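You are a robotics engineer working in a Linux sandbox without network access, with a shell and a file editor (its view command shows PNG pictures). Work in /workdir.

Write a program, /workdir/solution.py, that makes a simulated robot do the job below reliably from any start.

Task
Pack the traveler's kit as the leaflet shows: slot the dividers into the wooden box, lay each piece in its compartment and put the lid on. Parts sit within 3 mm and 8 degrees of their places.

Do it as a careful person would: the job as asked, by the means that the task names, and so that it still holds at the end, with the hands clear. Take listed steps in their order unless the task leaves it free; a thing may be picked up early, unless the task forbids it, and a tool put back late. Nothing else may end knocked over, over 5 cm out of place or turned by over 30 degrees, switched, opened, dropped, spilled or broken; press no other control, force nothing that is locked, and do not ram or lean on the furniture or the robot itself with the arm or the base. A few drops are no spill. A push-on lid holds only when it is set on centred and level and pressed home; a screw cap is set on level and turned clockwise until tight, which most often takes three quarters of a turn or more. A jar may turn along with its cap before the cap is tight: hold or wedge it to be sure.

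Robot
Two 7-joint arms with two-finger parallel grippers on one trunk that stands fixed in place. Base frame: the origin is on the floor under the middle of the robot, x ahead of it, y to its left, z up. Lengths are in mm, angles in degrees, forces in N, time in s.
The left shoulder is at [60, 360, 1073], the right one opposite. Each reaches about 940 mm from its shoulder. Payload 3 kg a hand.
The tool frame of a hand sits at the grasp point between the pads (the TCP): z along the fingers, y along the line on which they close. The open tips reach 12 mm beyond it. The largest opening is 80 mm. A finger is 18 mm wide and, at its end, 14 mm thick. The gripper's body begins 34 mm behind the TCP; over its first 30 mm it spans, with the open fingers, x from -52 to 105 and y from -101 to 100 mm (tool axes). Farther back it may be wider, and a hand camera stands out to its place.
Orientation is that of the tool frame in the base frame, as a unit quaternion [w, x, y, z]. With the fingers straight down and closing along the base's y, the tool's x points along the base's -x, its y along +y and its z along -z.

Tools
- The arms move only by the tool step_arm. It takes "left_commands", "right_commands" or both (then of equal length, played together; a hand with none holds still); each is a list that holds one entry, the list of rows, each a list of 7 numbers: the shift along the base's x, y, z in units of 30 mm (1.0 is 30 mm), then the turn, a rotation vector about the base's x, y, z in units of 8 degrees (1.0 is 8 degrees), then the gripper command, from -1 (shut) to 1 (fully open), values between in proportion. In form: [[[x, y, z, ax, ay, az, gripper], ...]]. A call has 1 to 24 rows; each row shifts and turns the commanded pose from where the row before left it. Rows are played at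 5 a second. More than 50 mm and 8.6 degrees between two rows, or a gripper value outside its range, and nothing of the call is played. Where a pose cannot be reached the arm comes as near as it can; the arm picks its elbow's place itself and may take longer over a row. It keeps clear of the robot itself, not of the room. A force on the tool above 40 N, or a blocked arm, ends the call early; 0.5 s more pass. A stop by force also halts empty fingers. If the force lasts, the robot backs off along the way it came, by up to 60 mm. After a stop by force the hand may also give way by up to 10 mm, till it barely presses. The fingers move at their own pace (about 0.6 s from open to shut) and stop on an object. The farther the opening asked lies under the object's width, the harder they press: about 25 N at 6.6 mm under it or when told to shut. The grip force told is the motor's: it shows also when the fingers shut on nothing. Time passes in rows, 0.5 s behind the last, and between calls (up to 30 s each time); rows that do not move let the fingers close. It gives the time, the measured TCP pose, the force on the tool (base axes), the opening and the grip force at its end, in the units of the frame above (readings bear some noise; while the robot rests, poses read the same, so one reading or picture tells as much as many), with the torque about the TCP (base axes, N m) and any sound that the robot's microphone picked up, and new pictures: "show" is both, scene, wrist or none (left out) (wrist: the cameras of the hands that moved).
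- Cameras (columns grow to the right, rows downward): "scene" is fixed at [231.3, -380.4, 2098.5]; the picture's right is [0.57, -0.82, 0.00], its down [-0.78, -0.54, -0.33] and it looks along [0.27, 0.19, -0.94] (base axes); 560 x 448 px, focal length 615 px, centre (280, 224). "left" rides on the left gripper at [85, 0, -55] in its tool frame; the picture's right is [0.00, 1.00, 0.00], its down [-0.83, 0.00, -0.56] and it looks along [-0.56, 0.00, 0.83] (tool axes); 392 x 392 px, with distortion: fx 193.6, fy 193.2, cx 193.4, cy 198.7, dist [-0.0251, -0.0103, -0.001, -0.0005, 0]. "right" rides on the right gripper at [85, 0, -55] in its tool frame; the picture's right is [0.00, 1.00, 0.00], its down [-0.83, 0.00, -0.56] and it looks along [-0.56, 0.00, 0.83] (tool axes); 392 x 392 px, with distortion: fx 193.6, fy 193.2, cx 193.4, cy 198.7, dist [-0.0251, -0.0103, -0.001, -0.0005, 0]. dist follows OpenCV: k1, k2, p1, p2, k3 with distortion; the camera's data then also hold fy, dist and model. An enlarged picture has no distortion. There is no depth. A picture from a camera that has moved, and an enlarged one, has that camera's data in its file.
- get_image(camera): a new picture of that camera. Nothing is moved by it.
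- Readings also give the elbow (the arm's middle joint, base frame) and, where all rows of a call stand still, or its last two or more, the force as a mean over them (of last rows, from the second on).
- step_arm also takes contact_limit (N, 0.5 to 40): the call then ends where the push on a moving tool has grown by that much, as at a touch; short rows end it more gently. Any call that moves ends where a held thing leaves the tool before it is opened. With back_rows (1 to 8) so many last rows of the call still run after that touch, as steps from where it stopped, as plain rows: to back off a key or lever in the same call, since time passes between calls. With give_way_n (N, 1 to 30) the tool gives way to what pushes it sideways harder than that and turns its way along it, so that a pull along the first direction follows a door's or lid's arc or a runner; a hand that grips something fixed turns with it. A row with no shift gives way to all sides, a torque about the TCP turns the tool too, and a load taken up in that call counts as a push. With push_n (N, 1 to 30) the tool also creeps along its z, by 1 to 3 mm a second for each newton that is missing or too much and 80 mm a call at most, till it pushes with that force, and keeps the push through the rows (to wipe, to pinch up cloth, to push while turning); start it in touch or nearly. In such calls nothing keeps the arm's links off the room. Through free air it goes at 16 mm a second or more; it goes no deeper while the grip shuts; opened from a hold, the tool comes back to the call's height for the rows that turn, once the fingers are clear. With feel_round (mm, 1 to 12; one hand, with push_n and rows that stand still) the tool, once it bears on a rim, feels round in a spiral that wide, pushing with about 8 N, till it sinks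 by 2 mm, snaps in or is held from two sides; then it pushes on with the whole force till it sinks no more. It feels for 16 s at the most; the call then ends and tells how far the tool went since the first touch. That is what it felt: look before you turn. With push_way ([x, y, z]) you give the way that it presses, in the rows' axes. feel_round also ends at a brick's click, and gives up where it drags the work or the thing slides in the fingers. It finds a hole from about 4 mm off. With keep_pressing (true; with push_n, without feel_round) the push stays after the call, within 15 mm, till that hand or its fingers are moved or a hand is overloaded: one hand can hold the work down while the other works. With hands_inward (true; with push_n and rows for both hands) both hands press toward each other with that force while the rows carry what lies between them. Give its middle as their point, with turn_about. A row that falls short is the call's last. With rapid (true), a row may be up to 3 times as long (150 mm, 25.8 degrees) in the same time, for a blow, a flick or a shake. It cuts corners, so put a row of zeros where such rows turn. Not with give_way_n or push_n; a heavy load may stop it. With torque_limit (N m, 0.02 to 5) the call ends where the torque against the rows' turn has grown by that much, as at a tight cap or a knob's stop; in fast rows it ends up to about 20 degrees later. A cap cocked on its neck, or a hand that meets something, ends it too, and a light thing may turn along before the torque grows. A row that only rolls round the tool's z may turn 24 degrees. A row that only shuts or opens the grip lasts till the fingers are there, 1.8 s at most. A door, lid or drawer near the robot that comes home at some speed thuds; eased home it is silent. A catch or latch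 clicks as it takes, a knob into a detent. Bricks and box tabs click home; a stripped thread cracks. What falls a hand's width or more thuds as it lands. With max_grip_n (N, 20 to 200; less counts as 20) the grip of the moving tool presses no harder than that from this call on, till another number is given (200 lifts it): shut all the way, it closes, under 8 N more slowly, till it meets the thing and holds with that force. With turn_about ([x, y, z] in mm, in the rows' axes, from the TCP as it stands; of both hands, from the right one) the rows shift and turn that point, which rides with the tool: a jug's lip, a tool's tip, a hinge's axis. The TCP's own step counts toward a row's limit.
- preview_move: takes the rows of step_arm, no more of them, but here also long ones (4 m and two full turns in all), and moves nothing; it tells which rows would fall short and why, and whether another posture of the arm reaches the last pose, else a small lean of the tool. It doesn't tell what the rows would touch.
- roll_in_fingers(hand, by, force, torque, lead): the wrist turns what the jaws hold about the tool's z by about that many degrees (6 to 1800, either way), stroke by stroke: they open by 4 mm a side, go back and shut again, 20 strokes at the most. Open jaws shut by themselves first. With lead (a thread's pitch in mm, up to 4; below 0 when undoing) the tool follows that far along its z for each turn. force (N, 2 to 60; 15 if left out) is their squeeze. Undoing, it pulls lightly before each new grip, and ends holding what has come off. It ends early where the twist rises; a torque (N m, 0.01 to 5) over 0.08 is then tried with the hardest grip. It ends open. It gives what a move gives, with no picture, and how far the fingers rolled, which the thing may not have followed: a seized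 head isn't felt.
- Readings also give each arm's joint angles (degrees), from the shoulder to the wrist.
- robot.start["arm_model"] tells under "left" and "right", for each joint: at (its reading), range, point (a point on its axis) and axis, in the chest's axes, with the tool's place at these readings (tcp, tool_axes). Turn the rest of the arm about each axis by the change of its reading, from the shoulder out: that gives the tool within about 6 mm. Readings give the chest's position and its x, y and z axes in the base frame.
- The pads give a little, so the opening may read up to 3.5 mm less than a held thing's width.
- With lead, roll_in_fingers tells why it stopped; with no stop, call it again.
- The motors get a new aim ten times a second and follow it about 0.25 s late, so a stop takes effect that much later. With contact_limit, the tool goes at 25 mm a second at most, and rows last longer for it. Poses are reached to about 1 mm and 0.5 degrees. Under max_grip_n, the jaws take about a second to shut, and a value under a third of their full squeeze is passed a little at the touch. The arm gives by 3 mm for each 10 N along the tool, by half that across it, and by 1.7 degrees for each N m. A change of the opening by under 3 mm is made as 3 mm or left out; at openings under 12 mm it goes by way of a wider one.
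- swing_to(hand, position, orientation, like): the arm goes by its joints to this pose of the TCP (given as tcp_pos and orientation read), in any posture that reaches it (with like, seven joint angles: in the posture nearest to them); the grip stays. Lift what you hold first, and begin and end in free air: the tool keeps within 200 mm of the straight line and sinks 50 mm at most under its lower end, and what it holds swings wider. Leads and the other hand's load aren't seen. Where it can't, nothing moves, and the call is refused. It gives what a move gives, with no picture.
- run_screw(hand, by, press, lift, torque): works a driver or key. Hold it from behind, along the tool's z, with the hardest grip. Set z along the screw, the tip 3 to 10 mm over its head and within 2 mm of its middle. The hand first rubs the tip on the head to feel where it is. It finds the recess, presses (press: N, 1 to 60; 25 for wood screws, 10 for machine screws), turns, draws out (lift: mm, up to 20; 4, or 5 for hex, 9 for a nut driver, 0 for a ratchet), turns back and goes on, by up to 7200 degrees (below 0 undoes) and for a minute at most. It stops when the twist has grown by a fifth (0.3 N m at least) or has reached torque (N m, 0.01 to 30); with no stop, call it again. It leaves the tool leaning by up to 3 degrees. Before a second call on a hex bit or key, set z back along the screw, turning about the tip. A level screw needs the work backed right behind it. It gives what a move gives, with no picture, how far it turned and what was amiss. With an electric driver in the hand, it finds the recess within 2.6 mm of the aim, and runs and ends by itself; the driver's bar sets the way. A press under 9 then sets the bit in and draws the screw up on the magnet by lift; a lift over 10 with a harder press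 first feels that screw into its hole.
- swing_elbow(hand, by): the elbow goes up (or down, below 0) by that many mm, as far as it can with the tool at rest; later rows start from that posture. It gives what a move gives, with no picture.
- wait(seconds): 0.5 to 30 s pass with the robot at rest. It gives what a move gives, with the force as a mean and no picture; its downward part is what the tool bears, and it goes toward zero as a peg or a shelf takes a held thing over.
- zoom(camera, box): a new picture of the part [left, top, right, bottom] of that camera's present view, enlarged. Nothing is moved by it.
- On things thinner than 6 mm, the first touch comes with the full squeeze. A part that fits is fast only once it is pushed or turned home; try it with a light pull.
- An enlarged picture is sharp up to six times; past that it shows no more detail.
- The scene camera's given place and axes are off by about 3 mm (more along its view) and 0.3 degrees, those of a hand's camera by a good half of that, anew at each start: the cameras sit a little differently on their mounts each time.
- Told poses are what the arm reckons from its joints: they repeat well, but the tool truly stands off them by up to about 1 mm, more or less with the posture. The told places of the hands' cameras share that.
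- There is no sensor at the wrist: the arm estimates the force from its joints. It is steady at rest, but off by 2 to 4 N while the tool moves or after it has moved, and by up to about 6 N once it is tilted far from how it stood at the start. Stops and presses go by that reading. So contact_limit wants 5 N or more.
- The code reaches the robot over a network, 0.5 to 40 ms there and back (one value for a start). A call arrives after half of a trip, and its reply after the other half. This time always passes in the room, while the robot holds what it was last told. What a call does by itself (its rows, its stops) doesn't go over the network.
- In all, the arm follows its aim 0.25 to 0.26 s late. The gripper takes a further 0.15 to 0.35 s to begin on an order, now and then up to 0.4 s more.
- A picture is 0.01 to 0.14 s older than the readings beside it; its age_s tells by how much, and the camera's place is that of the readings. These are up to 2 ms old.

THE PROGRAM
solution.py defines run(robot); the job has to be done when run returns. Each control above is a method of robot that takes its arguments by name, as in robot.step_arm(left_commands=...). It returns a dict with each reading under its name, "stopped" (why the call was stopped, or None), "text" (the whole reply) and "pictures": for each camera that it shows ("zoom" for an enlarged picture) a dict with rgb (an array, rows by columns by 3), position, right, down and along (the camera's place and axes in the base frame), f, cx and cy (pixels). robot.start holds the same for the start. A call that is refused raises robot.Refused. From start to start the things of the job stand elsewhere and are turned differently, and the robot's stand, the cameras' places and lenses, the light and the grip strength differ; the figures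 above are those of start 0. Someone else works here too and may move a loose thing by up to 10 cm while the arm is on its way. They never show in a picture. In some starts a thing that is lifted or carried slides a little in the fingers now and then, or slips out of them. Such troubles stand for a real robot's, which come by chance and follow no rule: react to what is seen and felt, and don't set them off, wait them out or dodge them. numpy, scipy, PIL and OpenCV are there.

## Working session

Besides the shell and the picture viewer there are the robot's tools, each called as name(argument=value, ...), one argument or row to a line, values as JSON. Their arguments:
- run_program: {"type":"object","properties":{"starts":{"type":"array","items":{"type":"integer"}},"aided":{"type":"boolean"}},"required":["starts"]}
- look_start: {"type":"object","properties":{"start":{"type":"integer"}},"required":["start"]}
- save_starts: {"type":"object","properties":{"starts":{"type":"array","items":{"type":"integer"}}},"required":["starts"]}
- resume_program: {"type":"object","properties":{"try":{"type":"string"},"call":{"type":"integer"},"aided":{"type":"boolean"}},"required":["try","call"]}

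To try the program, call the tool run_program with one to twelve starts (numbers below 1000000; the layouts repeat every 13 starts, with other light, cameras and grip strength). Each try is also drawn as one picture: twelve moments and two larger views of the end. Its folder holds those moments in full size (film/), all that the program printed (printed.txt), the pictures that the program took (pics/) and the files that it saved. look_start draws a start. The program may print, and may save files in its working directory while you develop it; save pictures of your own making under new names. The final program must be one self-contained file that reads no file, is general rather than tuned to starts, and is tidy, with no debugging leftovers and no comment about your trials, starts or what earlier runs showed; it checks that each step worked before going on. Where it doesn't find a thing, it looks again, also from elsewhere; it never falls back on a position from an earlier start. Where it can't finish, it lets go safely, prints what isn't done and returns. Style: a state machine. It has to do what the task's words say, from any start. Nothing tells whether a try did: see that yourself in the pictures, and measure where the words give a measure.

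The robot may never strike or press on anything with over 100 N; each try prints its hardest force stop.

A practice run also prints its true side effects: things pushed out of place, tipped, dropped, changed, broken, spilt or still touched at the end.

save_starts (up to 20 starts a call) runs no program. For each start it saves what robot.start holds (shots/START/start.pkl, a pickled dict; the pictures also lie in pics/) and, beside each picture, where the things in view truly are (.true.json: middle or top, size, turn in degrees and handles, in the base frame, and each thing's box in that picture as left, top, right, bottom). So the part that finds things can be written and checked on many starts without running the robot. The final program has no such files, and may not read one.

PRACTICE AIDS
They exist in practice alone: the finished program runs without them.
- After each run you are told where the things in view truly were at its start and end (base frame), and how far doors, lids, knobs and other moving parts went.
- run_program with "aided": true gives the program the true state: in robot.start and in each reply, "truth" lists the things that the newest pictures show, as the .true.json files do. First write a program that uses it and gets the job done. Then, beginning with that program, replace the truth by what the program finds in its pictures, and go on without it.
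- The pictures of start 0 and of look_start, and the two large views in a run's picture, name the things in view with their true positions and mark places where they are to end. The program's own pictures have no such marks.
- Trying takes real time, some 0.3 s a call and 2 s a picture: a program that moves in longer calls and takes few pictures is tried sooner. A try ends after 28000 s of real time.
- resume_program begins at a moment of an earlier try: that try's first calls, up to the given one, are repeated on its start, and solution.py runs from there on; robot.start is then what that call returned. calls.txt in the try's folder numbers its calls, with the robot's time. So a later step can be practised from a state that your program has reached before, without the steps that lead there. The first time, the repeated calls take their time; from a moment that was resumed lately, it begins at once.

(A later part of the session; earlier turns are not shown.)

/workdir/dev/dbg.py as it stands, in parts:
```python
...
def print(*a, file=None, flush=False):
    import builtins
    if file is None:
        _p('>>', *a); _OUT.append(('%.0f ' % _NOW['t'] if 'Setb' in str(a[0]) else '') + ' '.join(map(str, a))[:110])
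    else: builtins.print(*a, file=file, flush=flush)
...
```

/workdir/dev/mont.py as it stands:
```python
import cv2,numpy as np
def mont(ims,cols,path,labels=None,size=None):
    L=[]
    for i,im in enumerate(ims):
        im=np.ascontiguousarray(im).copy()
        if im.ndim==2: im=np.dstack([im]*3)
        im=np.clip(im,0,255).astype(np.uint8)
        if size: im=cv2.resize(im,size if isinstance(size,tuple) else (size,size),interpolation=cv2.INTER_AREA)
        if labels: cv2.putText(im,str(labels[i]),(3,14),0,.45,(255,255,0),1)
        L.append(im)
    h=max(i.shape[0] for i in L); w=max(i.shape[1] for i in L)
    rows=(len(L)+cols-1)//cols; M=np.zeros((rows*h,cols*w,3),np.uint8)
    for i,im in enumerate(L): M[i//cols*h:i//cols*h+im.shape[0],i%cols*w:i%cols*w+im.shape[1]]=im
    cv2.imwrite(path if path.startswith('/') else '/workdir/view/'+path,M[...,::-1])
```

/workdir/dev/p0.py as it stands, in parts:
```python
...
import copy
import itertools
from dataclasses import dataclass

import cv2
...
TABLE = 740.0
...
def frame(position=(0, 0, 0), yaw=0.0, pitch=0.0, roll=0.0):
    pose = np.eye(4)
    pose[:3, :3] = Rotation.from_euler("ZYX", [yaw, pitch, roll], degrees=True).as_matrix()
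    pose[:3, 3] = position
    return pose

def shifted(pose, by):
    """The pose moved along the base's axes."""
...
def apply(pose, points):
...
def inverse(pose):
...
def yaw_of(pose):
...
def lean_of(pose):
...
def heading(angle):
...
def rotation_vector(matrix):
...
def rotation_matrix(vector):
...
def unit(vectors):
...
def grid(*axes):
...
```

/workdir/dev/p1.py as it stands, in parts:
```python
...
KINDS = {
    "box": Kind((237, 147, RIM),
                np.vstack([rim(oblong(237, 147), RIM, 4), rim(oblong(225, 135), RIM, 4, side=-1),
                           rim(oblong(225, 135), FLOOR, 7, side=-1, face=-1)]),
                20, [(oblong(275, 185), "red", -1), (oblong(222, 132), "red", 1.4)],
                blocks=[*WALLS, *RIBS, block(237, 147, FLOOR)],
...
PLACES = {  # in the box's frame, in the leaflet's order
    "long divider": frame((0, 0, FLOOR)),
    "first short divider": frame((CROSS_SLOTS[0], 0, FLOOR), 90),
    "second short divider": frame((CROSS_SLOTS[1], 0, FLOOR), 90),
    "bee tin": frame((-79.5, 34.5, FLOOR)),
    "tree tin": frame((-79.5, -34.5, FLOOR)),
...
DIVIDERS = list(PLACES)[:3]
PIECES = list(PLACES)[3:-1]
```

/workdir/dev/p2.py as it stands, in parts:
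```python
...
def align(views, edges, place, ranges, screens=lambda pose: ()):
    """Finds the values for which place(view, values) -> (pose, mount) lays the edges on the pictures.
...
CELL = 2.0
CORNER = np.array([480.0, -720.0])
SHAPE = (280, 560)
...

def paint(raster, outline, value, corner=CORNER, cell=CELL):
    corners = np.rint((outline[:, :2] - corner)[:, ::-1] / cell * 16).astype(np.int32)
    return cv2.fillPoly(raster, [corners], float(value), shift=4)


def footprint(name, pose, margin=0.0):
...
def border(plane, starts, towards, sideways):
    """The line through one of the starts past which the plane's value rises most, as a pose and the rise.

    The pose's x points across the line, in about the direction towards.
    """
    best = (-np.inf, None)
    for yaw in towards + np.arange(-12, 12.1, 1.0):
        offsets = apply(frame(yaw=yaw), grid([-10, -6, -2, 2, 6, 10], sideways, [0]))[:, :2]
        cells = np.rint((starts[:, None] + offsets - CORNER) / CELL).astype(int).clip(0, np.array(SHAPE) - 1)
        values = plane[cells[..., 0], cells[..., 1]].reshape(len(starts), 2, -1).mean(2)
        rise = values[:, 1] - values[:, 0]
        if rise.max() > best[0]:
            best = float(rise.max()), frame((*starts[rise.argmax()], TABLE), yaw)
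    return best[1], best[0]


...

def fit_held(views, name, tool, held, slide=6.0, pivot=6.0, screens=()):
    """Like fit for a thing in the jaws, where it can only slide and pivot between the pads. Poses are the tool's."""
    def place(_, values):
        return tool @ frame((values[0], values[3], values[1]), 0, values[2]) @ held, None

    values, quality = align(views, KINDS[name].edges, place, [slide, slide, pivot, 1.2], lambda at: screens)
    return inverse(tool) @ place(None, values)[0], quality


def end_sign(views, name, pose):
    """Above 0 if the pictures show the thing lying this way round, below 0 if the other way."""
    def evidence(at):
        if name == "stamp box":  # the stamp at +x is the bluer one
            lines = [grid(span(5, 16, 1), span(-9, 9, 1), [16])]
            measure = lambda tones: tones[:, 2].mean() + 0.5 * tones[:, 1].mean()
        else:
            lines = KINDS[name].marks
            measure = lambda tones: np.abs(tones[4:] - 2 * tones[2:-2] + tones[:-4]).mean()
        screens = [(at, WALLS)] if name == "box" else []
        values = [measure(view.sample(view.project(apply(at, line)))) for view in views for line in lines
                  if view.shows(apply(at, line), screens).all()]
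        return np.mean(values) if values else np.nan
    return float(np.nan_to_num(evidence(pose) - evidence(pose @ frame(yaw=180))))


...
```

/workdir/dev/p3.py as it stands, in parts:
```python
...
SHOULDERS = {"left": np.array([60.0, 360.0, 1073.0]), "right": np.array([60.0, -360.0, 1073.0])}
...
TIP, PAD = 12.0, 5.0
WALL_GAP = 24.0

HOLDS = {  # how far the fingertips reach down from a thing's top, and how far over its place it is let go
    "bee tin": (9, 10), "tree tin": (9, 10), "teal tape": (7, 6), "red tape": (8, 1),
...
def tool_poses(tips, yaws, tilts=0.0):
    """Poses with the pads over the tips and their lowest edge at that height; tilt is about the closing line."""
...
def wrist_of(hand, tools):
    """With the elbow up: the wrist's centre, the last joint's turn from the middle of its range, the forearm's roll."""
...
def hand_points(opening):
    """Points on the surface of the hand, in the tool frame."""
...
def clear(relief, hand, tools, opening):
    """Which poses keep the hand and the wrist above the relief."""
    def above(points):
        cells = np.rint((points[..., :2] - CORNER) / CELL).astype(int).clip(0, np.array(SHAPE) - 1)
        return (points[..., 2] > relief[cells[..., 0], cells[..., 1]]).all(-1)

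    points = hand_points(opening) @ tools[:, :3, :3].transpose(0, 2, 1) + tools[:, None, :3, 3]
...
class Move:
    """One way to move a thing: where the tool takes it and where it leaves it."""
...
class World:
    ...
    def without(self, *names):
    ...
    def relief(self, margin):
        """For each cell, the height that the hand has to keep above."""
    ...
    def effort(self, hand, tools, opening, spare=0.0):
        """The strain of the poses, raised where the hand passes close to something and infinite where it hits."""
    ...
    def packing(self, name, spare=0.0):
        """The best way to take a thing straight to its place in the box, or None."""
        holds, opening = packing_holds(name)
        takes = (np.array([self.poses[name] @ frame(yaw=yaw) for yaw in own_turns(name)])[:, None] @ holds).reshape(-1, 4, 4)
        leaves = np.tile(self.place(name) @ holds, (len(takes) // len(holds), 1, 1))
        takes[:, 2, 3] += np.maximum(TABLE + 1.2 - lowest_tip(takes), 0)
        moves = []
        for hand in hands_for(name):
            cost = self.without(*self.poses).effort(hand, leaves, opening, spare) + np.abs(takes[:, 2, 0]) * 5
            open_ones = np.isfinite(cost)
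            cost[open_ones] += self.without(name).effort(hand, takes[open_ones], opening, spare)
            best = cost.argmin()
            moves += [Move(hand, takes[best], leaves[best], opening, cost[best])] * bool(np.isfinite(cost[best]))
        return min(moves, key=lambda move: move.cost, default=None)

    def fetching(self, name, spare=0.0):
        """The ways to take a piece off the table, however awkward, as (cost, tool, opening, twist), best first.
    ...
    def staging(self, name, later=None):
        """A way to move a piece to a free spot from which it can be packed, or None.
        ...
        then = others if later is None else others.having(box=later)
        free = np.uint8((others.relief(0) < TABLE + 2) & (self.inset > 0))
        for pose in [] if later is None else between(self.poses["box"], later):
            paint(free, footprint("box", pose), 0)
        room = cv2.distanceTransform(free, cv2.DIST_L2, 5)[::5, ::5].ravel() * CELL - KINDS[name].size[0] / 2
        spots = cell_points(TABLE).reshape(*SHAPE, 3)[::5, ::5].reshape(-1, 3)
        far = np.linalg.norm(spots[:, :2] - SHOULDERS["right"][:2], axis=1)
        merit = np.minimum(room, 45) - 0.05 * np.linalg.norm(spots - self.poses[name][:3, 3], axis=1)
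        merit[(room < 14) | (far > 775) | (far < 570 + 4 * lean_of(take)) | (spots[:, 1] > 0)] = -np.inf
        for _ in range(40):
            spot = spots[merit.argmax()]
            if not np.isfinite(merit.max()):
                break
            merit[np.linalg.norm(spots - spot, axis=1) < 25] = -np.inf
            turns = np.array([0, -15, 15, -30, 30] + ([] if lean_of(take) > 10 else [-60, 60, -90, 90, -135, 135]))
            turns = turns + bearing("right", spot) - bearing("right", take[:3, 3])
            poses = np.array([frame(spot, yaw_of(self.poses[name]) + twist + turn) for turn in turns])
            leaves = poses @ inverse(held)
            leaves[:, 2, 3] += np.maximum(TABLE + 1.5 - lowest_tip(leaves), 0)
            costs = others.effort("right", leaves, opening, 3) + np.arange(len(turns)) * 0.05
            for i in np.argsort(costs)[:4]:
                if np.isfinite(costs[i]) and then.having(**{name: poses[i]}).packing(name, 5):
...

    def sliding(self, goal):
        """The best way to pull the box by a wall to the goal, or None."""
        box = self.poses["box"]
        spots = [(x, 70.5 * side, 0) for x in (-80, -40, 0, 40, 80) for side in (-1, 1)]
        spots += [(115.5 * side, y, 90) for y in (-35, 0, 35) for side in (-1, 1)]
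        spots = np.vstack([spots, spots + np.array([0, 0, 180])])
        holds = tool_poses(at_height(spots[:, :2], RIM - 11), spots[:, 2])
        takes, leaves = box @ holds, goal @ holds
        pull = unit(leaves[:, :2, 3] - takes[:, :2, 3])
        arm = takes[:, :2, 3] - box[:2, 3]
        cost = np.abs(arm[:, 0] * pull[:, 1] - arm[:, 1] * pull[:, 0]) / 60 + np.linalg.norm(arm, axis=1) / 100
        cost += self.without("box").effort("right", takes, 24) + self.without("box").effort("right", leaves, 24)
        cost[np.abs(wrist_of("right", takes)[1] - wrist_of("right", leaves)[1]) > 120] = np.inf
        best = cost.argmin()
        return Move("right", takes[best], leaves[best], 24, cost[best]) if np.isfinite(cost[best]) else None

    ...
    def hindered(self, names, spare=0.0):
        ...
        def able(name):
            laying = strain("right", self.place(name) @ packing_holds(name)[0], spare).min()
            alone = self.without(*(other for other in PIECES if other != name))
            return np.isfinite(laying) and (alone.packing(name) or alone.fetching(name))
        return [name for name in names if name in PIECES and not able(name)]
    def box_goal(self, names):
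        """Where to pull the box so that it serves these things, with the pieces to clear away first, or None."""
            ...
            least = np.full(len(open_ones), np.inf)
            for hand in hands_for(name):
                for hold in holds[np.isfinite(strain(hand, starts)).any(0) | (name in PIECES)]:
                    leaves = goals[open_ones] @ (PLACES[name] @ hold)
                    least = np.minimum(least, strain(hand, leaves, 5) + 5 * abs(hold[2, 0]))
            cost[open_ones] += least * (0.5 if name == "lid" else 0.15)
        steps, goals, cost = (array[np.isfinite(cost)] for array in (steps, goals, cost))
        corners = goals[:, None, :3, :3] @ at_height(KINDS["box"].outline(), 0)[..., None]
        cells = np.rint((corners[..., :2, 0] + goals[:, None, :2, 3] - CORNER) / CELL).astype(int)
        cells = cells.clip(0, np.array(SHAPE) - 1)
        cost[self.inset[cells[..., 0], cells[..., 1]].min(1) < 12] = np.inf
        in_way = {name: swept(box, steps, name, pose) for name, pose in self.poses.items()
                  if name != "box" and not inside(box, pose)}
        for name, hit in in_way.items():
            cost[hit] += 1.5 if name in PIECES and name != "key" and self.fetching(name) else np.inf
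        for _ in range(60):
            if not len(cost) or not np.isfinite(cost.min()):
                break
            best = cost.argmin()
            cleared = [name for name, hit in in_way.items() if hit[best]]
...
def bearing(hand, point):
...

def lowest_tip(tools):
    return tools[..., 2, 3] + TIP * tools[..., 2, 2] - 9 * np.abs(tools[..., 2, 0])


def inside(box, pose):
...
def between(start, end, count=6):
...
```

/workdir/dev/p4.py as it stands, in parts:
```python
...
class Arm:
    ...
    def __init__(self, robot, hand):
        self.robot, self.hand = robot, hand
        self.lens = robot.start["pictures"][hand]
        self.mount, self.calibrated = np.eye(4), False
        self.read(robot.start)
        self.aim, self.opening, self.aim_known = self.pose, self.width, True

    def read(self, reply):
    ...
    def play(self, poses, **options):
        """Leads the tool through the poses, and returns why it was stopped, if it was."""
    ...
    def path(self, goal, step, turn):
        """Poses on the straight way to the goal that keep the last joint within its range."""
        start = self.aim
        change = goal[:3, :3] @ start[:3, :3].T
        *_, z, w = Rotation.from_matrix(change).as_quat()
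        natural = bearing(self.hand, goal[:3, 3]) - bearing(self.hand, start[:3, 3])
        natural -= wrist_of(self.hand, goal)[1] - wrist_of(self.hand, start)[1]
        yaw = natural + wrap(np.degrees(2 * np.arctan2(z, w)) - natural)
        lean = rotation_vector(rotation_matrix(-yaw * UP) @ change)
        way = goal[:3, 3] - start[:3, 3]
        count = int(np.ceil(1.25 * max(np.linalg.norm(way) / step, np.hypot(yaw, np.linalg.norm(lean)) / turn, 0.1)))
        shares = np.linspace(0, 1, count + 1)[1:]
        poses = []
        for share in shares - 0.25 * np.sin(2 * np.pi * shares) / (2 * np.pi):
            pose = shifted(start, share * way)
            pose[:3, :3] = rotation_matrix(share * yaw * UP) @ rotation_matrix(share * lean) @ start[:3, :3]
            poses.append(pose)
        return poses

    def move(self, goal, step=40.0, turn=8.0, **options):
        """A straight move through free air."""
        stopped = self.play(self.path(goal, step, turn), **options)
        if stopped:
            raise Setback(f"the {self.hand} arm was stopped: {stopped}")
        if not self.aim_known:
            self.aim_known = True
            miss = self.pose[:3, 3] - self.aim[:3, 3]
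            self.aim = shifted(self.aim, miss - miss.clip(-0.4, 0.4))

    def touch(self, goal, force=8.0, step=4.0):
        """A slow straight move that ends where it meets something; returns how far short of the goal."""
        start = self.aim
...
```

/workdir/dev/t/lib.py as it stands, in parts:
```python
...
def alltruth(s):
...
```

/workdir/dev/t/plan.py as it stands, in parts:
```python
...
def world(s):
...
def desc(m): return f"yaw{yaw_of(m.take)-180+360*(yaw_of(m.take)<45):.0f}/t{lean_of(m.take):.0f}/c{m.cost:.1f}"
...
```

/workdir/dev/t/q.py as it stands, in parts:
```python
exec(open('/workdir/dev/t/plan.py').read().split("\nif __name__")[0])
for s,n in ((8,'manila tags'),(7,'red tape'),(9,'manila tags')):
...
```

```bash
cd /workdir && ls runs | tail -20; ls runs/015_start2 | head; cat dev/t/lg.sh; cat dev/t/show.py; cat dev/t/refit.py; cat dev/t/lib.py; cat dev/t/dims2.py
```

```text
008_start1
008_start10
008_start11
008_start2
008_start3
008_start4
008_start5
008_start6
008_start7
008_start8
008_start9
009_start0
010_start0
011_start0
012_start0
013_start0
014_start0
015_start2
015_start3
015_start4
calls.txt
film
film.png
log.pkl
log.txt
pics
printed.txt
solution.py
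#!/bin/bash
# lg.sh RUN t0 t1 [q] : log lines within the times
f=$(ls -d /workdir/runs/$1* | head -1)/log.txt
awk -v a=$2 -v b=$3 '$1+0>=a && $1+0<=b' $f | sed -e 's/step_ //; s/ \+/ /g; s/\[ /[/g; s/{.contact_limit.: \([0-9]*\)}/cl\1/; s/stopped in row/STOP/' | if [ "$4" = q ]; then sed 's/ F \[[^]]*\]//'; elif [ "$4" = v ]; then grep -v '#'; else sed 's/ q \[[^]]*\]//'; fi | cut -c1-${W:-150}
# usage: show.py RUN fitids(f12) / picids(p3) ... [-s size] [-c cols]
exec(open('/workdir/dev/t/lib.py').read())
def loadrun(r):
    d=glob.glob(f'/workdir/runs/{r}*')[0]
    L=pickle.load(open(d+'/log.pkl','rb'))
    for p in L['pics']: p['rgb']=cv2.imdecode(p['png'],1)
    return L
if __name__=='__main__':
    a=sys.argv[2:]; size=448; cols=3
    if '-s' in a: i=a.index('-s'); size=int(a[i+1]); del a[i:i+2]
    if '-c' in a: i=a.index('-c'); cols=int(a[i+1]); del a[i:i+2]
    L=loadrun(sys.argv[1]); ims=[];lab=[]
    for x in a:
        if x[0]=='p': ims.append(L['pics'][int(x[1:])]['rgb']); lab.append(x)
        else:
            im={}
            for y in x[1:].split('+'):
                f=L['fits'][int(y)]
                for vi in f['views']:
                    v=mkview(L['pics'][vi],f['mount'])
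                    im[vi]=draw(v,f['out'],KINDS[f['name']].edges,[(f['out'],WALLS)] if f['name']=='box' else [],im=im.get(vi))
            for vi in im: ims.append(im[vi]); lab.append(f'{x} p{vi}')
    ims=[(255*(i/255.)**0.7) for i in ims]
    mont(ims,cols,'a.png',lab,size)
exec(open('/workdir/dev/t/show.py').read().split("\nif __name__")[0])
TN['first short divider']=TN['second short divider']='short divider'
def terr(L,f,pose):
    name=f['name']; c=apply(pose,(0,0,KINDS[name].size[2]/2))
    T=[t for t in (L['pics'][f['views'][-1]]['truth'] or []) if t['name']==TN.get(name) and 'size' in t]
    if not T: return None
    t=min(T,key=lambda t:np.linalg.norm(c-t['centre'])); return np.r_[c-t['centre'],wrap(yaw_of(pose)-t['yaw'],180)]
def refit(L,i):
    f=L['fits'][i]; vs=[mkview(L['pics'][v],f['mount']) for v in f['views']]
    return (fit if f['kind']=='fit' else identify)(vs,f['name'],f['init'],*f['a'],**f['k'])
if __name__=='__main__':
    L=loadrun(sys.argv[1]); print({p['rgb'].shape for p in L['pics']})
    for i,f in enumerate(L['fits']):
        if len(sys.argv)>2 and str(i) not in sys.argv[2:]: continue
        o,q=refit(L,i); a,b=terr(L,f,f['out']),terr(L,f,o)
        print(i,f['name'][:12],'q %.2f->%.2f'%(f['q'],q),'' if a is None else (a.round(1).tolist(),b.round(1).tolist()))
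import sys,pickle,glob,time; sys.path.insert(0,'/workdir/dev')
exec(''.join(open(f).read() for f in sorted(glob.glob('/workdir/dev/p[0-9].py'))))
from layouts import truth
from mont import mont
def mkview(p,mount=np.eye(4)):
    T=np.eye(4); T[:3,:3]=p['R']; T[:3,3]=p['tcp']
    v=View(p,T,p['w'],mount); v.rgb=p['rgb']; return v
def draw(v,pose,edges,screens=(),sc=2,im=None,col=(0,255,0)):
    if im is None: im=cv2.resize(v.rgb,None,fx=sc,fy=sc,interpolation=cv2.INTER_CUBIC)
    P=apply(pose,edges[:,:3]); k=facing(edges,apply(inverse(pose),v.camera()[:3,3]))
    k&=v.shows(P,screens)
    for u in v.project(P[k]): cv2.circle(im,tuple(np.rint(((u+.5)*sc-.5)*16).astype(int).tolist()),16,col,-1,cv2.LINE_AA,4)
    return im

TN={'box':'keepsake box','lid':'keepsake box lid','divider rest':'divider rest','key rest':'key rest','long divider':'long divider','bee tin':'bee seal tin','tree tin':'tree seal tin','teal tape':'teal washi tape','stamp box':'postage stamp box','pink tickets':'pink ticket bundle','manila tags':'manila tag bundle','red tape':'red washi tape','key':'little brass key'}
def alltruth(s):
    T={}
    for k in (s%13,s%13+13):
        if k<20: T.update(truth(k))
    o=glob.glob(f'/workdir/runs/008_start{s%13}/out.pkl')
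    if o:
        for p in pickle.load(open(o[0],'rb'))['survey']:
            for t in p['truth']:
                if 'short' not in t['name'] and 'size' in t: T.setdefault(t['name'],t)
    return T
def tpose(t): return frame([*t['centre'][:2],t['foot_top_z'][0]],t['yaw'])
exec(open('/workdir/dev/t/refit.py').read().split("\nif __name__")[0])
def cases(runs,pat,kinds=('ident','fit'),single=True):
    out=[]
    for r in runs:
        L=loadrun(r)
        for f in L['fits']:
            if pat in f['name'] and f['kind'] in kinds and len(f['views'])==1:
                e=terr(L,f,f['out'])
                if e is not None and np.abs(e[:2]).max()<3: out.append(([mkview(L['pics'][v],f['mount']) for v in f['views']],f))
    return out
def descend(make,p0,C,steps=(0.4,0.2,0.1),turn=0,name=None):
    p=np.array(p0,float)
    def sc(p):
        t=0
        for vs,f in C:
            K=KINDS[f['name']]; old=K.edges; K.edges=make(*p)
            t+=fit(vs,f['name'],f['out'],1.0,turn,0.7,screens=f['k'].get('screens',()) if f['kind']=='fit' else f['a'][1])[1]; K.edges=old
        return t/len(C)
    best=sc(p); print('start',round(best,3),len(C))
    for st in steps:
        for i in range(len(p)):
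            for sg in (1,-1):
                while True:
                    q=p.copy(); q[i]+=sg*st; s=sc(q)
                    if s>best+0.002: best,p=s,q
                    else: break
        print(st,p.round(2),round(best,3),flush=True)
    return p
if __name__=='__main__':
    C=cases(sys.argv[1:],'tape')
    descend(lambda do,di,h,b: np.vstack([rim(disc(do),h,1.2),rim(disc(do),b,2.4,face=-1),rim(disc(di),h,1.2,side=-1),rim(disc(di),b,2.4,side=-1,face=-1)]),[35,24.6,15,0],C)
```

View /workdir/start0/pics/000_scene.png

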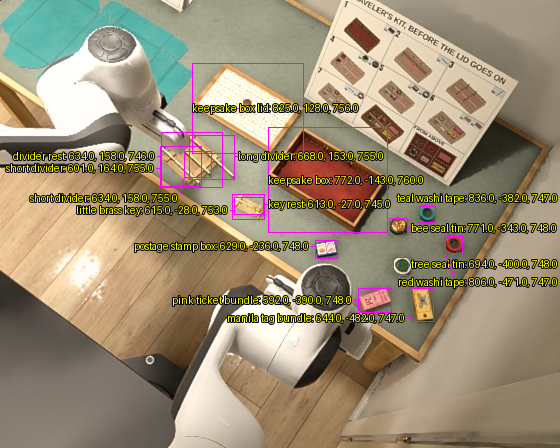

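```bash
cd /workdir && cat dev/t/plan.py; cat dev/layouts.py; cat dev/x2.py; python3 - <<'E'
exec(open('/workdir/dev/t/lib.py').read())
for s in (7,8,9):
    T=alltruth(s); print(s,{k.split()[0]+k.split()[-1][:2]:(*t['centre'][:2],t['yaw']) for k,t in T.items() if 'size' in t})
E
```

```text
exec(open('/workdir/dev/t/lib.py').read())
FAR=[936,956,940,948,952,940,966,950,944,958,948,962,950]; RIGHT={4:-630,10:-580}
def world(s):
    T=alltruth(s); P={n:tpose(T[t]) for n,t in TN.items() if t in T}
    L=P['long divider']
    if 'divider rest' not in P: P['divider rest']=L@frame((0,-34,-4))
    if 'key rest' not in P: P['key rest']=P['key']@frame((0,0,-11))
    P['first short divider']=L@frame((0,-34,0)); P['second short divider']=L@frame((0,-68,0))
    return World(P,dict(near=frame((550,-150,740),180),right=frame((720,RIGHT.get(s,-530),740),-90),far=frame((FAR[s],-160,740),0)))
def desc(m): return f"yaw{yaw_of(m.take)-180+360*(yaw_of(m.take)<45):.0f}/t{lean_of(m.take):.0f}/c{m.cost:.1f}"
def sim(w,log):
    todo=list(PLACES)
    def stage(n,later=None):
        m=w.staging(n,later)
        if not m: log(f'NOSTAGE {n}'); return False
        tw=w.fetching(n)[0][3]
        w.poses[n]=m.leave@inverse(m.take)@w.poses[n]@frame(yaw=tw); log(f'stage {n[:6]} {desc(m)} tw{tw} ->{np.round(w.poses[n][:2,3])}'); return True
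    def slide(names):
        g=w.box_goal(names)
        if not g: log('NOGOAL'); return False
        for n in g[1]:
            if not stage(n,g[0]): return False
        d=g[0][:2,3]-w.poses['box'][:2,3]; log(f"slide {np.round(d)} {wrap(yaw_of(g[0])-yaw_of(w.poses['box'])):.0f}")
        D=g[0]@inverse(w.poses['box'])
        for n in PLACES:
            if n not in todo: w.poses[n]=D@w.poses[n]
        w.poses['box']=g[0]; return True
    if not w.serves(todo): slide(todo) or slide(todo[:-1])
    for n in list(todo):
        for k in range(3):
            m=w.packing(n)
            if m: break
            if n in PIECES and stage(n): continue
            slide(todo) or slide([n])
        if not m: log('FAIL '+n); return False
        if n not in PIECES or m.cost>1.5: log(f'{n[:6]} {desc(m)}')
        w.poses[n]=w.place(n); todo.remove(n)
    return True
if __name__=='__main__':
  for s in (map(int,sys.argv[1:]) if sys.argv[1:] else range(13)):
    t0=time.time(); L=[]; ok=sim(world(s),L.append); print(s,ok,'%.0fs'%(time.time()-t0),'; '.join(L),flush=True)
import json,glob,numpy as np,pickle
def truth(s):
    T={}
    for c in ('scene','right','left'):
        d=json.load(open(f'/workdir/shots/{s}/pics/000_{c}.true.json'))
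        for t in d['things']:
            if 'size' not in t: continue
            n=t['name']
            if 'short' in n: n+=str(round(t['centre'][0]))
            T[n]=t
    return T
if __name__=='__main__':
    import cv2
    ims=[]
    for s in range(20):
        T=truth(s); im=np.full((480,720,3),255,np.uint8)
        sc=0.85
        P=lambda x,y:(int((280-y)*sc),int((1040-x)*sc))
        for r in (797,850,890): cv2.circle(im,P(60,-360),int(r*sc),(200,200,255),1); cv2.circle(im,P(60,360),int(r*sc),(255,200,200),1)
        for n,t in T.items():
            c=np.array(t['centre'][:2]); a=np.radians(t['yaw']); u=np.array([np.cos(a),np.sin(a)]); v=np.array([-u[1],u[0]])
            if 'tin' in n or 'tape' in n: cv2.circle(im,P(*c),int(t['size'][0]/2*sc),(0,0,0),1)
            else:
                q=[c+u*i*t['size'][0]/2+v*j*t['size'][1]/2 for i,j in((1,1),(1,-1),(-1,-1),(-1,1))]
                cv2.polylines(im,[np.array([P(*p) for p in q])],True,(0,0,0),1)
            if 'rest' not in n and 'div' not in n:
                cv2.arrowedLine(im,P(*c),P(*(c+u*30)),(0,0,255),1,tipLength=.3); cv2.putText(im,n.replace('keepsake ','').replace('little brass ','')[:7],P(*(c+[-12,20])),0,.4,(0,120,0))
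        cv2.putText(im,str(s),(5,25),0,.9,(0,0,0),2); cv2.rectangle(im,(0,0),(719,479),(0,0,0)); ims.append(im)
    for k in range(3):
        g=ims[k*6:k*6+6]
        cv2.imwrite(f'/workdir/view/lay{k}.png',np.vstack([np.hstack(g[i:i+2]) for i in (0,2,4)]))

_sv = Packer.survey
def _sv2(s):
    r = _sv(s)
    s.todo = ['lid']; s.packed = lambda: []
    return r
Packer.survey = _sv2
7 {'keepsakebo': (782.0, -127.0, -89.0), 'longdi': (643.0, 134.0, -95.0), 'shortdi': (609.0, 137.0, -95.0), 'beeti': (587.0, -448.0, 6.0), 'treeti': (695.0, -289.0, 170.0), 'tealta': (873.0, -305.0, 47.0), 'postagebo': (664.0, -152.0, 18.0), 'pinkbu': (615.0, -364.0, 23.0), 'manilabu': (720.0, -385.0, -167.0), 'redta': (933.0, -458.0, -34.0), 'littleke': (598.0, -66.0, -65.0), 'keepsakeli': (792.0, 138.0, -83.0), 'dividerre': (609.0, 137.0, -95.0), 'keyre': (597.0, -65.0, -65.0)}
8 {'keepsakebo': (813.0, -147.0, -80.0), 'longdi': (665.0, 130.0, -90.0), 'shortdi': (631.0, 129.0, -90.0), 'beeti': (715.0, -478.0, -172.0), 'treeti': (795.0, -369.0, 5.0), 'tealta': (791.0, -434.0, -143.0), 'postagebo': (655.0, -57.0, 104.0), 'pinkbu': (605.0, -291.0, -173.0), 'manilabu': (930.0, -338.0, 133.0), 'redta': (855.0, -444.0, 23.0), 'littleke': (618.0, -169.0, -98.0), 'keepsakeli': (805.0, 127.0, -94.0), 'dividerre': (631.0, 129.0, -90.0), 'keyre': (617.0, -168.0, -98.0)}
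9 {'keepsakebo': (778.0, -140.0, 78.0), 'longdi': (670.0, 150.0, -97.0), 'shortdi': (636.0, 155.0, -97.0), 'beeti': (915.0, -200.0, 169.0), 'treeti': (600.0, -487.0, 44.0), 'tealta': (673.0, -336.0, -7.0), 'postagebo': (802.0, -320.0, 177.0), 'pinkbu': (592.0, -380.0, 179.0), 'manilabu': (900.0, -484.0, -163.0), 'redta': (711.0, -440.0, 116.0), 'littleke': (587.0, -82.0, -78.0), 'keepsakeli': (805.0, 138.0, -91.0), 'dividerre': (636.0, 155.0, -97.0), 'keyre': (586.0, -81.0, -78.0)}
```

```bash
cd /workdir && cp -r dev dev_ctx3 && python3 - <<'E'
import re
def sub(f,a,b,n=1):
    s=open(f).read(); assert s.count(a)>=1,(f,a); open(f,'w').write(s.replace(a,b,n))
sub('dev/p0.py','import itertools\n','import itertools\nfrom collections import Counter\n')
# ---- p2
s=open('dev/p2.py').read()
i=s.index('def fit_held'); j=s.index('def end_sign')
s=s[:i]+'''def fit_held(views, name, tool, held):
    """Like fit for a thing in the jaws, where it can only slide and pivot between the pads. Poses are the tool's."""
    ranges = [6, 6, 6, 1.2, 4 if name == "lid" else 0.5]

    def place(_, values):
        return tool @ frame((values[0], values[3], values[1]), 0, values[2]) @ held @ frame(yaw=values[4]), None

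    values, quality = align(views, KINDS[name].edges, place, ranges)
    return inverse(tool) @ place(None, values)[0], quality


'''+s[j:]
open('dev/p2.py','w').write(s)
# ---- p3
sub('dev/p3.py','''    def sliding(self, goal):''','''    def dragging(self, name, goals):
        """The best way to draw a piece by its top, with the fingertips, to one of the goals, or None."""
        pose, others = self.poses[name], self.without(name)
        yaws, tilts = grid(np.arange(0, 360, 15), np.arange(0, 41, 5)).T
        takes = tool_poses((0, 0, 0), yaw_of(pose) + yaws)
        outwards = tilts[:, None] * heading(bearing("right", pose[:3, 3]) - 90)
        takes[:, :3, :3] = rotation_matrix(outwards) @ takes[:, :3, :3]
        corners = grid([-9, 9], [-21, 21], [TIP]) @ takes[:, :3, :3].transpose(0, 2, 1)
        lowest = corners[..., 2:] < corners[..., 2:].min(1, keepdims=True) + 1
        takes[:, :3, 3] = apply(pose, (0, 0, KINDS[name].size[2])) - (corners * lowest).sum(1) / lowest.sum(1)
        cost = tilts / 12 + others.effort("right", takes, DRAG_OPENING)
        takes, cost = takes[np.isfinite(cost)], cost[np.isfinite(cost)]
        for goal in goals if len(takes) else ():
            halfway, leaves = (at @ inverse(pose) @ takes for at in between(pose, goal, 3)[1:])
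            total = cost + sum(others.effort("right", tools, DRAG_OPENING) for tools in (halfway, leaves)) / 2
            total[np.abs(wrist_of("right", takes)[1] - wrist_of("right", leaves)[1]) > 190] = np.inf
            best = total.argmin()
            if np.isfinite(total[best]):
                return Move("right", takes[best], leaves[best], DRAG_OPENING, total[best])
        return None

    def pulling(self, name):
        """A way to draw a piece that the jaws can't get round out into the open, or None."""
        pose = self.poses[name]
        taken = (self.without(name).relief(3) > TABLE + 2) | (self.inset < 0)
        room = cv2.distanceTransform(np.uint8(~taken), cv2.DIST_L2, 5) * CELL
        goals = []
        for length, way in grid((45, 70, 95, 120), np.arange(0, 360, 15)):
            goal = shifted(pose, length * heading(way))
            ahead = [footprint(name, at) for at in between(pose, goal, 8)[1:]]
            far = np.linalg.norm((goal[:3, 3] - SHOULDERS["right"])[:2])
            if not taken[cells_of(np.array(ahead))].any() and far < 830:
                space = min(room[cells_of(goal[:2, 3])], 80) + min(goal[1, 3] - self.borders["right"][1, 3], 120)
                goals.append((length / 3 + max(far - 780, 0) - space, goal))
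        return self.dragging(name, [goal for _, goal in sorted(goals, key=lambda entry: entry[0])[:6]])

    def blocker(self, name):
        """Another loose piece that keeps the hand from this one, or None."""
        box, place = self.poses["box"], self.poses[name][:3, 3]
        loose = [other for other in PIECES if other != name and other in self.poses and not inside(box, self.poses[other])]
        loose.sort(key=lambda other: np.linalg.norm(self.poses[other][:3, 3] - place))
        for count in range(1, len(loose) + 1):
            if self.without(*loose[:count]).approachable(name):
                return next((other for other in loose[count - 1::-1] if self.fetching(other)), None)
        return None

    def approachable(self, name):
        return bool(self.packing(name) or name in PIECES and (self.fetching(name) or self.pulling(name)))

    def sliding(self, goal):''')
sub('dev/p3.py','''            return np.isfinite(laying) and (alone.packing(name) or alone.fetching(name))''','''            return np.isfinite(laying) and alone.approachable(name)''')
sub('dev/p3.py','''WALL_GAP = 24.0
''','''WALL_GAP = 24.0
DRAG_OPENING = 14.0
''')
sub('dev/p3.py','''    def above(points):
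        cells = np.rint((points[..., :2] - CORNER) / CELL).astype(int).clip(0, np.array(SHAPE) - 1)
        return (points[..., 2] > relief[cells[..., 0], cells[..., 1]]).all(-1)
''','''    def above(points):
        return (points[..., 2] > relief[cells_of(points)]).all(-1)
''')
sub('dev/p3.py','''        cells = np.rint((corners[..., :2, 0] + goals[:, None, :2, 3] - CORNER) / CELL).astype(int)
        cells = cells.clip(0, np.array(SHAPE) - 1)
        cost[self.inset[cells[..., 0], cells[..., 1]].min(1) < 12] = np.inf
''','''        cost[self.inset[cells_of(corners[..., 0] + goals[:, None, :3, 3])].min(1) < 12] = np.inf
''')
sub('dev/p2.py','''def paint(''','''def cells_of(points):
    """The index of the cells in which the points lie."""
    cells = np.rint((points[..., :2] - CORNER) / CELL).astype(int).clip(0, np.array(SHAPE) - 1)
    return cells[..., 0], cells[..., 1]


def paint(''')
sub('dev/p2.py','''        cells = np.rint((starts[:, None] + offsets - CORNER) / CELL).astype(int).clip(0, np.array(SHAPE) - 1)
        values = plane[cells[..., 0], cells[..., 1]].reshape(len(starts), 2, -1).mean(2)
''','''        values = plane[cells_of(starts[:, None] + offsets)].reshape(len(starts), 2, -1).mean(2)
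''')
sub('dev/p3.py','''        takes[:, 2, 3] += np.maximum(TABLE + 1.2 - lowest_tip(takes), 0)
        moves = []
''','''        ground = self.poses[name][2, 3] if inside(self.poses["box"], self.poses[name]) else TABLE
        takes[:, 2, 3] += np.maximum(ground + 1.2 - lowest_tip(takes), 0)
        moves = []
''')
sub('dev/p3.py','''self.without(name).effort(hand, takes[open_ones], opening, spare)''','''self.without(name, *under).effort(hand, takes[open_ones], opening, spare)''')
sub('dev/p3.py','''        ground = self.poses[name][2, 3] if inside(self.poses["box"], self.poses[name]) else TABLE
''','''        under = [LIES_ON[name]] if name in LIES_ON and inside(self.poses["box"], self.poses[name]) else []
        ground = self.poses[name][2, 3] if under else TABLE
''')
sub('dev/p1.py','''PIECES = list(PLACES)[3:-1]
''','''PIECES = list(PLACES)[3:-1]
LIES_ON = {"red tape": "teal tape", "key": "manila tags"}
''')
# ---- p4
sub('dev/p4.py','self.pose, self.width, True','self.pose, 80.0, True')
sub('dev/p4.py','''            miss = self.pose[:3, 3] - self.aim[:3, 3]
            self.aim = shifted(self.aim, miss - miss.clip(-0.4, 0.4))
''','''            miss = self.pose[:3, 3] - self.aim[:3, 3]
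            twist = rotation_vector(self.pose[:3, :3] @ self.aim[:3, :3].T)
            self.aim = shifted(self.aim, miss - miss.clip(-0.4, 0.4))
            self.aim[:3, :3] = rotation_matrix(twist - twist.clip(-0.3, 0.3)) @ self.aim[:3, :3]
''')
sub('dev/p4.py','''        start = self.aim
        way = unit(goal[:3, 3] - start[:3, 3])
        if self.play(self.path(goal, step, 2.0), contact_limit=force):
            self.aim = shifted(goal, way * ((self.pose[:3, 3] - goal[:3, 3]) @ way))
        return float((goal[:3, 3] - self.pose[:3, 3]) @ way)
''','''        way = unit(goal[:3, 3] - self.aim[:3, 3])
        for _ in range(2):  # the force is only an estimate, so a touch counts once it is felt again
            if not self.play(self.path(goal, step, 2.0), contact_limit=force):
                break
            self.aim = shifted(goal, way * ((self.pose[:3, 3] - goal[:3, 3]) @ way))
        return float((goal[:3, 3] - self.pose[:3, 3]) @ way)

    def press(self, goal, force):
        """Presses down with that force, and keeps it up on the way to the goal."""
        poses = [self.aim] * 5 + self.path(goal, 4.0, 3.0) + [goal] * 2
        self.play(poses, push_n=force, push_way=[0, 0, -1])
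        self.aim, self.aim_known = self.pose, False
''')
E
sed -i 's/            if n in PIECES and stage(n): continue/            if n in PIECES and stage(n): continue\n            if n in PIECES and (p:=w.pulling(n)):\n                w.poses[n]=p.leave@inverse(p.take)@w.poses[n]; log(f"pull {n[:6]} {desc(p)} ->{np.round(w.poses[n][:2,3])}"); continue\n            if (b:=w.blocker(n)) and stage(b): continue/' dev/t/plan.py; sed -i 's/for k in range(3):/for k in range(6):/' dev/t/plan.py
(python3 dev/t/plan.py 0 1 2 3 4 5 6 > /tmp/a.txt 2>&1 &  python3 dev/t/plan.py 7 8 9 10 11 12 > /tmp/b.txt 2>&1; wait); cat /tmp/a.txt /tmp/b.txt
```

```text
0 True 5s slide [-32.  20.] 0; long d yaw81/t0/c0.0; first  yaw81/t0/c0.2; second yaw81/t0/c0.0; stage stamp  yaw45/t0/c0.3 tw0 ->[ 630. -300.]; stage manila yaw-50/t9/c1.7 tw0 ->[ 660. -450.]; lid yaw171/t16/c1.9
1 True 14s slide [-40. -40.] 35; long d yaw101/t0/c0.0; first  yaw101/t0/c0.0; second yaw101/t0/c0.0; stage bee ti yaw1/t18/c1.5 tw0 ->[ 740. -440.]; NOSTAGE teal tape; stage key yaw107/t9/c2.6 tw0 ->[ 730. -450.]; NOSTAGE teal tape; stage manila yaw136/t0/c0.0 tw0 ->[ 820. -370.]; stage teal t yaw192/t36/c8.2 tw0 ->[ 810. -440.]; lid yaw105/t34/c3.9
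2 True 4s stage bee ti yaw11/t0/c0.0 tw0 ->[ 720. -410.]; slide [-80.   0.] 0; long d yaw91/t0/c0.0; first  yaw91/t0/c0.0; second yaw91/t0/c0.0; stage tree t yaw-72/t0/c0.0 tw0 ->[ 700. -440.]; lid yaw168/t22/c2.7
3 True 5s slide [-24. -10.] 5; long d yaw97/t0/c0.0; first  yaw97/t0/c0.0; second yaw97/t0/c0.0; stage bee ti yaw180/t21/c4.7 tw0 ->[ 720. -330.]; stage teal t yaw155/t33/c3.8 tw0 ->[ 830. -420.]; stage manila yaw4/t9/c1.1 tw0 ->[ 830. -340.]; lid yaw161/t22/c2.7
4 True 2s long d yaw92/t0/c0.0; first  yaw92/t0/c0.0; second yaw92/t0/c0.0; stage bee ti yaw-4/t15/c1.5 tw0 ->[ 710. -500.]; stage stamp  yaw-96/t0/c0.9 tw0 ->[ 620. -540.]; stage pink t yaw136/t6/c0.7 tw0 ->[ 810. -550.]; lid yaw186/t34/c4.0
5 True 1s long d yaw102/t0/c0.0; first  yaw102/t0/c0.0; second yaw102/t0/c0.0; stage bee ti yaw9/t15/c1.3 tw0 ->[ 830. -340.]; stage stamp  yaw-50/t12/c3.7 tw-24 ->[ 830. -360.]; lid yaw170/t22/c2.9
6 True 6s slide [-32.   0.] 10; long d yaw85/t0/c0.0; first  yaw85/t0/c0.0; second yaw85/t0/c0.0; stage bee ti yaw-8/t12/c1.0 tw0 ->[ 730. -310.]; stage red ta yaw195/t36/c7.5 tw0 ->[ 800. -350.]; lid yaw173/t16/c1.9
7 True 5s slide [-8.  0.] 15; long d yaw85/t0/c0.0; first  yaw85/t0/c0.0; second yaw85/t0/c0.0; stage teal t yaw7/t12/c1.0 tw0 ->[ 830. -310.]; stage red ta yaw166/t39/c5.2 tw0 ->[ 830. -440.]; lid yaw167/t28/c3.4
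8 True 5s slide [-48.  10.] -5; long d yaw90/t0/c0.0; first  yaw90/t0/c0.0; second yaw90/t0/c0.0; stage bee ti yaw-62/t0/c0.1 tw0 ->[ 710. -460.]; stage stamp  yaw14/t0/c0.3 tw0 ->[620.  -0.]; stage manila yaw169/t33/c7.2 tw36 ->[ 790. -370.]; stage red ta yaw-7/t6/c0.5 tw0 ->[ 830. -440.]; lid yaw166/t28/c3.3
9 True 3s slide [-32.  20.] 20; long d yaw83/t0/c0.7; first  yaw83/t0/c0.1; second yaw83/t0/c0.0; stage bee ti yaw179/t27/c4.9 tw0 ->[ 830. -410.]; NOSTAGE manila tags; pull manila yaw-62/t30/c2.7 ->[ 833. -417.]; lid yaw159/t16/c2.2
10 True 4s stage stamp  yaw97/t0/c0.0 tw0 ->[ 800. -450.]; slide [-112.   10.] 0; long d yaw82/t0/c0.0; first  yaw82/t0/c0.0; second yaw82/t0/c0.0; stage bee ti yaw-10/t21/c2.3 tw0 ->[ 770. -520.]; lid yaw171/t16/c1.8
11 True 3s slide [-40.  10.] 45; long d yaw91/t6/c1.4; first  yaw91/t0/c0.0; second yaw91/t0/c0.0; stage tree t yaw-60/t0/c0.1 tw0 ->[ 780. -460.]; stage manila yaw5/t15/c1.4 tw0 ->[ 820. -450.]; stage key yaw90/t0/c0.1 tw0 ->[ 640. -340.]; lid yaw164/t28/c3.0
12 True 4s slide [-32.  20.] 0; long d yaw103/t0/c0.7; first  yaw103/t0/c0.0; second yaw103/t0/c0.0; stage bee ti yaw4/t18/c1.5 tw0 ->[ 830. -300.]; stage red ta yaw184/t30/c5.0 tw0 ->[ 830. -330.]; lid yaw173/t16/c1.8
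```

```bash
cd /workdir && cat > dev/t/pv.py <<'E'
exec(open('/workdir/dev/t/plan.py').read().split("\nif __name__")[0])
def pic(w,tools=(),lab=''):
    sc=0.9; im=np.full((440,760,3),255,np.uint8)
    P=lambda p:(int((240-p[1])*sc),int((1010-p[0])*sc))
    for r in (797,850): cv2.circle(im,P((60,-360)),int(r*sc),(200,200,255),1)
    for b in w.borders.values(): cv2.line(im,P(apply(b,(0,-600,0))),P(apply(b,(0,600,0))),(150,150,150))
    for n,p in w.poses.items():
        cv2.polylines(im,[np.array([P(q) for q in footprint(n,p)])],True,(0,0,0),1)
        if 'rest' not in n and 'div' not in n: cv2.putText(im,n[:4],P(p[:3,3]+[-4,14,0]),0,.4,(0,120,0))
    for t,o in tools:
        for q in apply(t,hand_points(o)):
            if q[2]<800: cv2.circle(im,P(q),1,(255,0,0) if q[2]<770 else (255,180,180),-1)
    cv2.putText(im,lab,(5,25),0,.8,(0,0,0),2); return im
E
python3 - <<'E'
exec(open('/workdir/dev/t/pv.py').read())
w=world(1); a=pic(w)
g=w.box_goal(list(PLACES)); w.poses['box']=g[0]
for n in list(PLACES)[:5]: w.poses[n]=w.place(n)
f=w.fetching('teal tape'); print(len(f),[(round(x[0],1),round(yaw_of(x[1])),round(lean_of(x[1]))) for x in f[:8]], w.pulling('teal tape'))
b=pic(w,[(f[0][1],f[0][2])])
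cv2.imwrite('/workdir/view/a.png',np.vstack([a,b]))
E
```

```text
4 [(np.float64(6.8), 12, 36), (np.float64(7.3), 12, 33), (np.float64(7.7), 22, 36), (np.float64(8.1), 22, 33)] None
```

View /workdir/view/a.png

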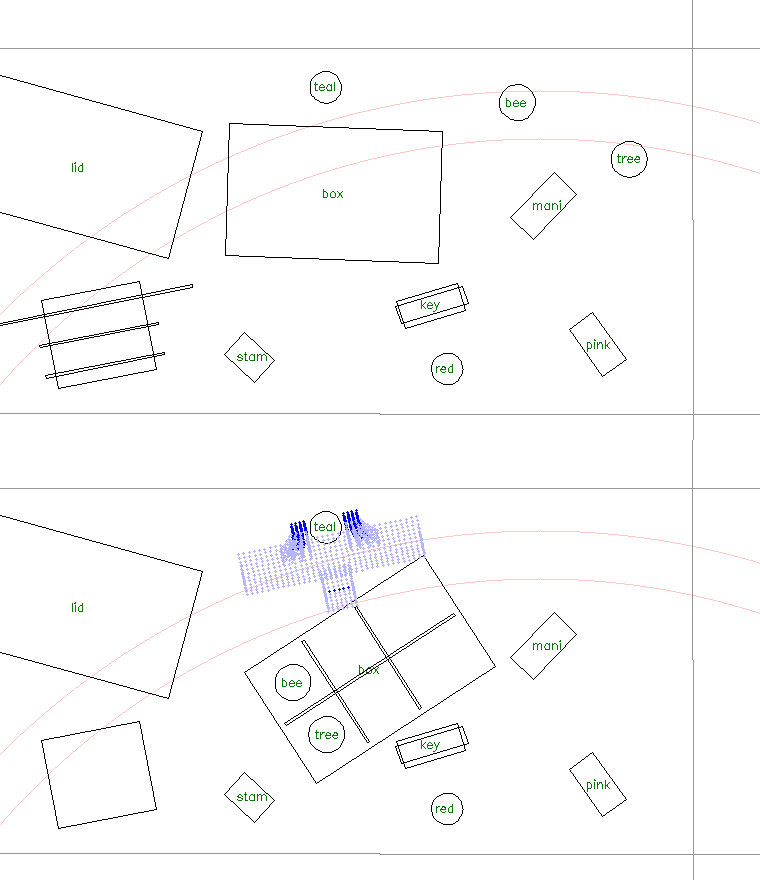

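```bash
cd /workdir && python3 - <<'E'
def sub(f,a,b,n=1):
    s=open(f).read(); assert s.count(a)>=1,(f,a); open(f,'w').write(s.replace(a,b,n))
sub('dev/p3.py','(far > 775)','(far > 785)')
sub('dev/p3.py','''        for _ in range(40):
            spot''','''        for _ in range(90):
            spot''')
sub('dev/p3.py','''axis=1) < 25] = -np.inf''','''axis=1) < 20] = -np.inf''')
sub('dev/p3.py','grid((45, 70, 95, 120), np.arange(0, 360, 15))','grid((45, 70, 100, 140), np.arange(0, 360, 10))')
sub('dev/p3.py','''            if not taken[cells_of(np.array(ahead))].any() and far < 830:
''','''            if not taken[cells_of(np.array(ahead))].any() and far < max(reach_to(pose) - 15, 780):
''')
sub('dev/p3.py','''            far = np.linalg.norm((goal[:3, 3] - SHOULDERS["right"])[:2])
''','''            far = reach_to(goal)
''')
sub('dev/p3.py','''def lowest_tip(''','''def reach_to(pose):
    return float(np.linalg.norm(pose[:2, 3] - SHOULDERS["right"][:2]))


def lowest_tip(''')
s=open('dev/p3.py').read()
i=s.index('    def blocker'); j=s.index('    def sliding')
s=s[:i]+'''    def blocker(self, name):
        """A loose piece that has to go before this thing can be moved, or None."""
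        box, place = self.poses["box"], self.poses[name][:3, 3]
        loose = [other for other in PIECES if other != name and other in self.poses and not inside(box, self.poses[other])]
        loose.sort(key=lambda other: np.linalg.norm(self.poses[other][:3, 3] - place) + 200 * (other == "key"))
        for count in range(1, len(loose) + 1):
            then = self.without(*loose[:count])
            if then.packing(name) or name in PIECES and (then.staging(name) or then.pulling(name)):
                return next((other for other in loose[count - 1::-1] if self.fetching(other)), None)
        return None

'''+s[j:]
s=s.replace('''np.isfinite(laying) and alone.approachable(name)''','''np.isfinite(laying) and (alone.packing(name) or alone.fetching(name) or alone.pulling(name))''')
open('dev/p3.py','w').write(s)
E
python3 - <<'E'
exec(open('/workdir/dev/t/pv.py').read())
w=world(1)
f=w.without('box').fetching('teal tape'); print(len(f),[(float(round(x[0],1)),round(yaw_of(x[1])),round(lean_of(x[1]))) for x in f[:8]])
g=w.box_goal(list(PLACES)); w.poses['box']=g[0]
for n in list(PLACES)[:5]: w.poses[n]=w.place(n)
t=time.time(); p=w.pulling('teal tape'); print(p and (desc(p),p.leave[:3,3]),time.time()-t)
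t=time.time(); p=w.staging('teal tape'); print(p and (desc(p),p.leave[:3,3]),time.time()-t)
E
```

```text
44 [(5.5, 2, 39), (5.6, 12, 42), (5.6, 12, 39), (5.7, 12, 45), (5.7, 2, 42), (5.8, 12, 42), (5.8, 12, 39), (5.8, 2, 36)]
('yaw191/t40/c5.1', array([862.69190951, -48.685022  , 770.81147856])) 0.06704497337341309
('yaw192/t36/c7.2', array([ 767.10599565, -439.48811485,  761.4982712 ])) 0.07221198081970215
```

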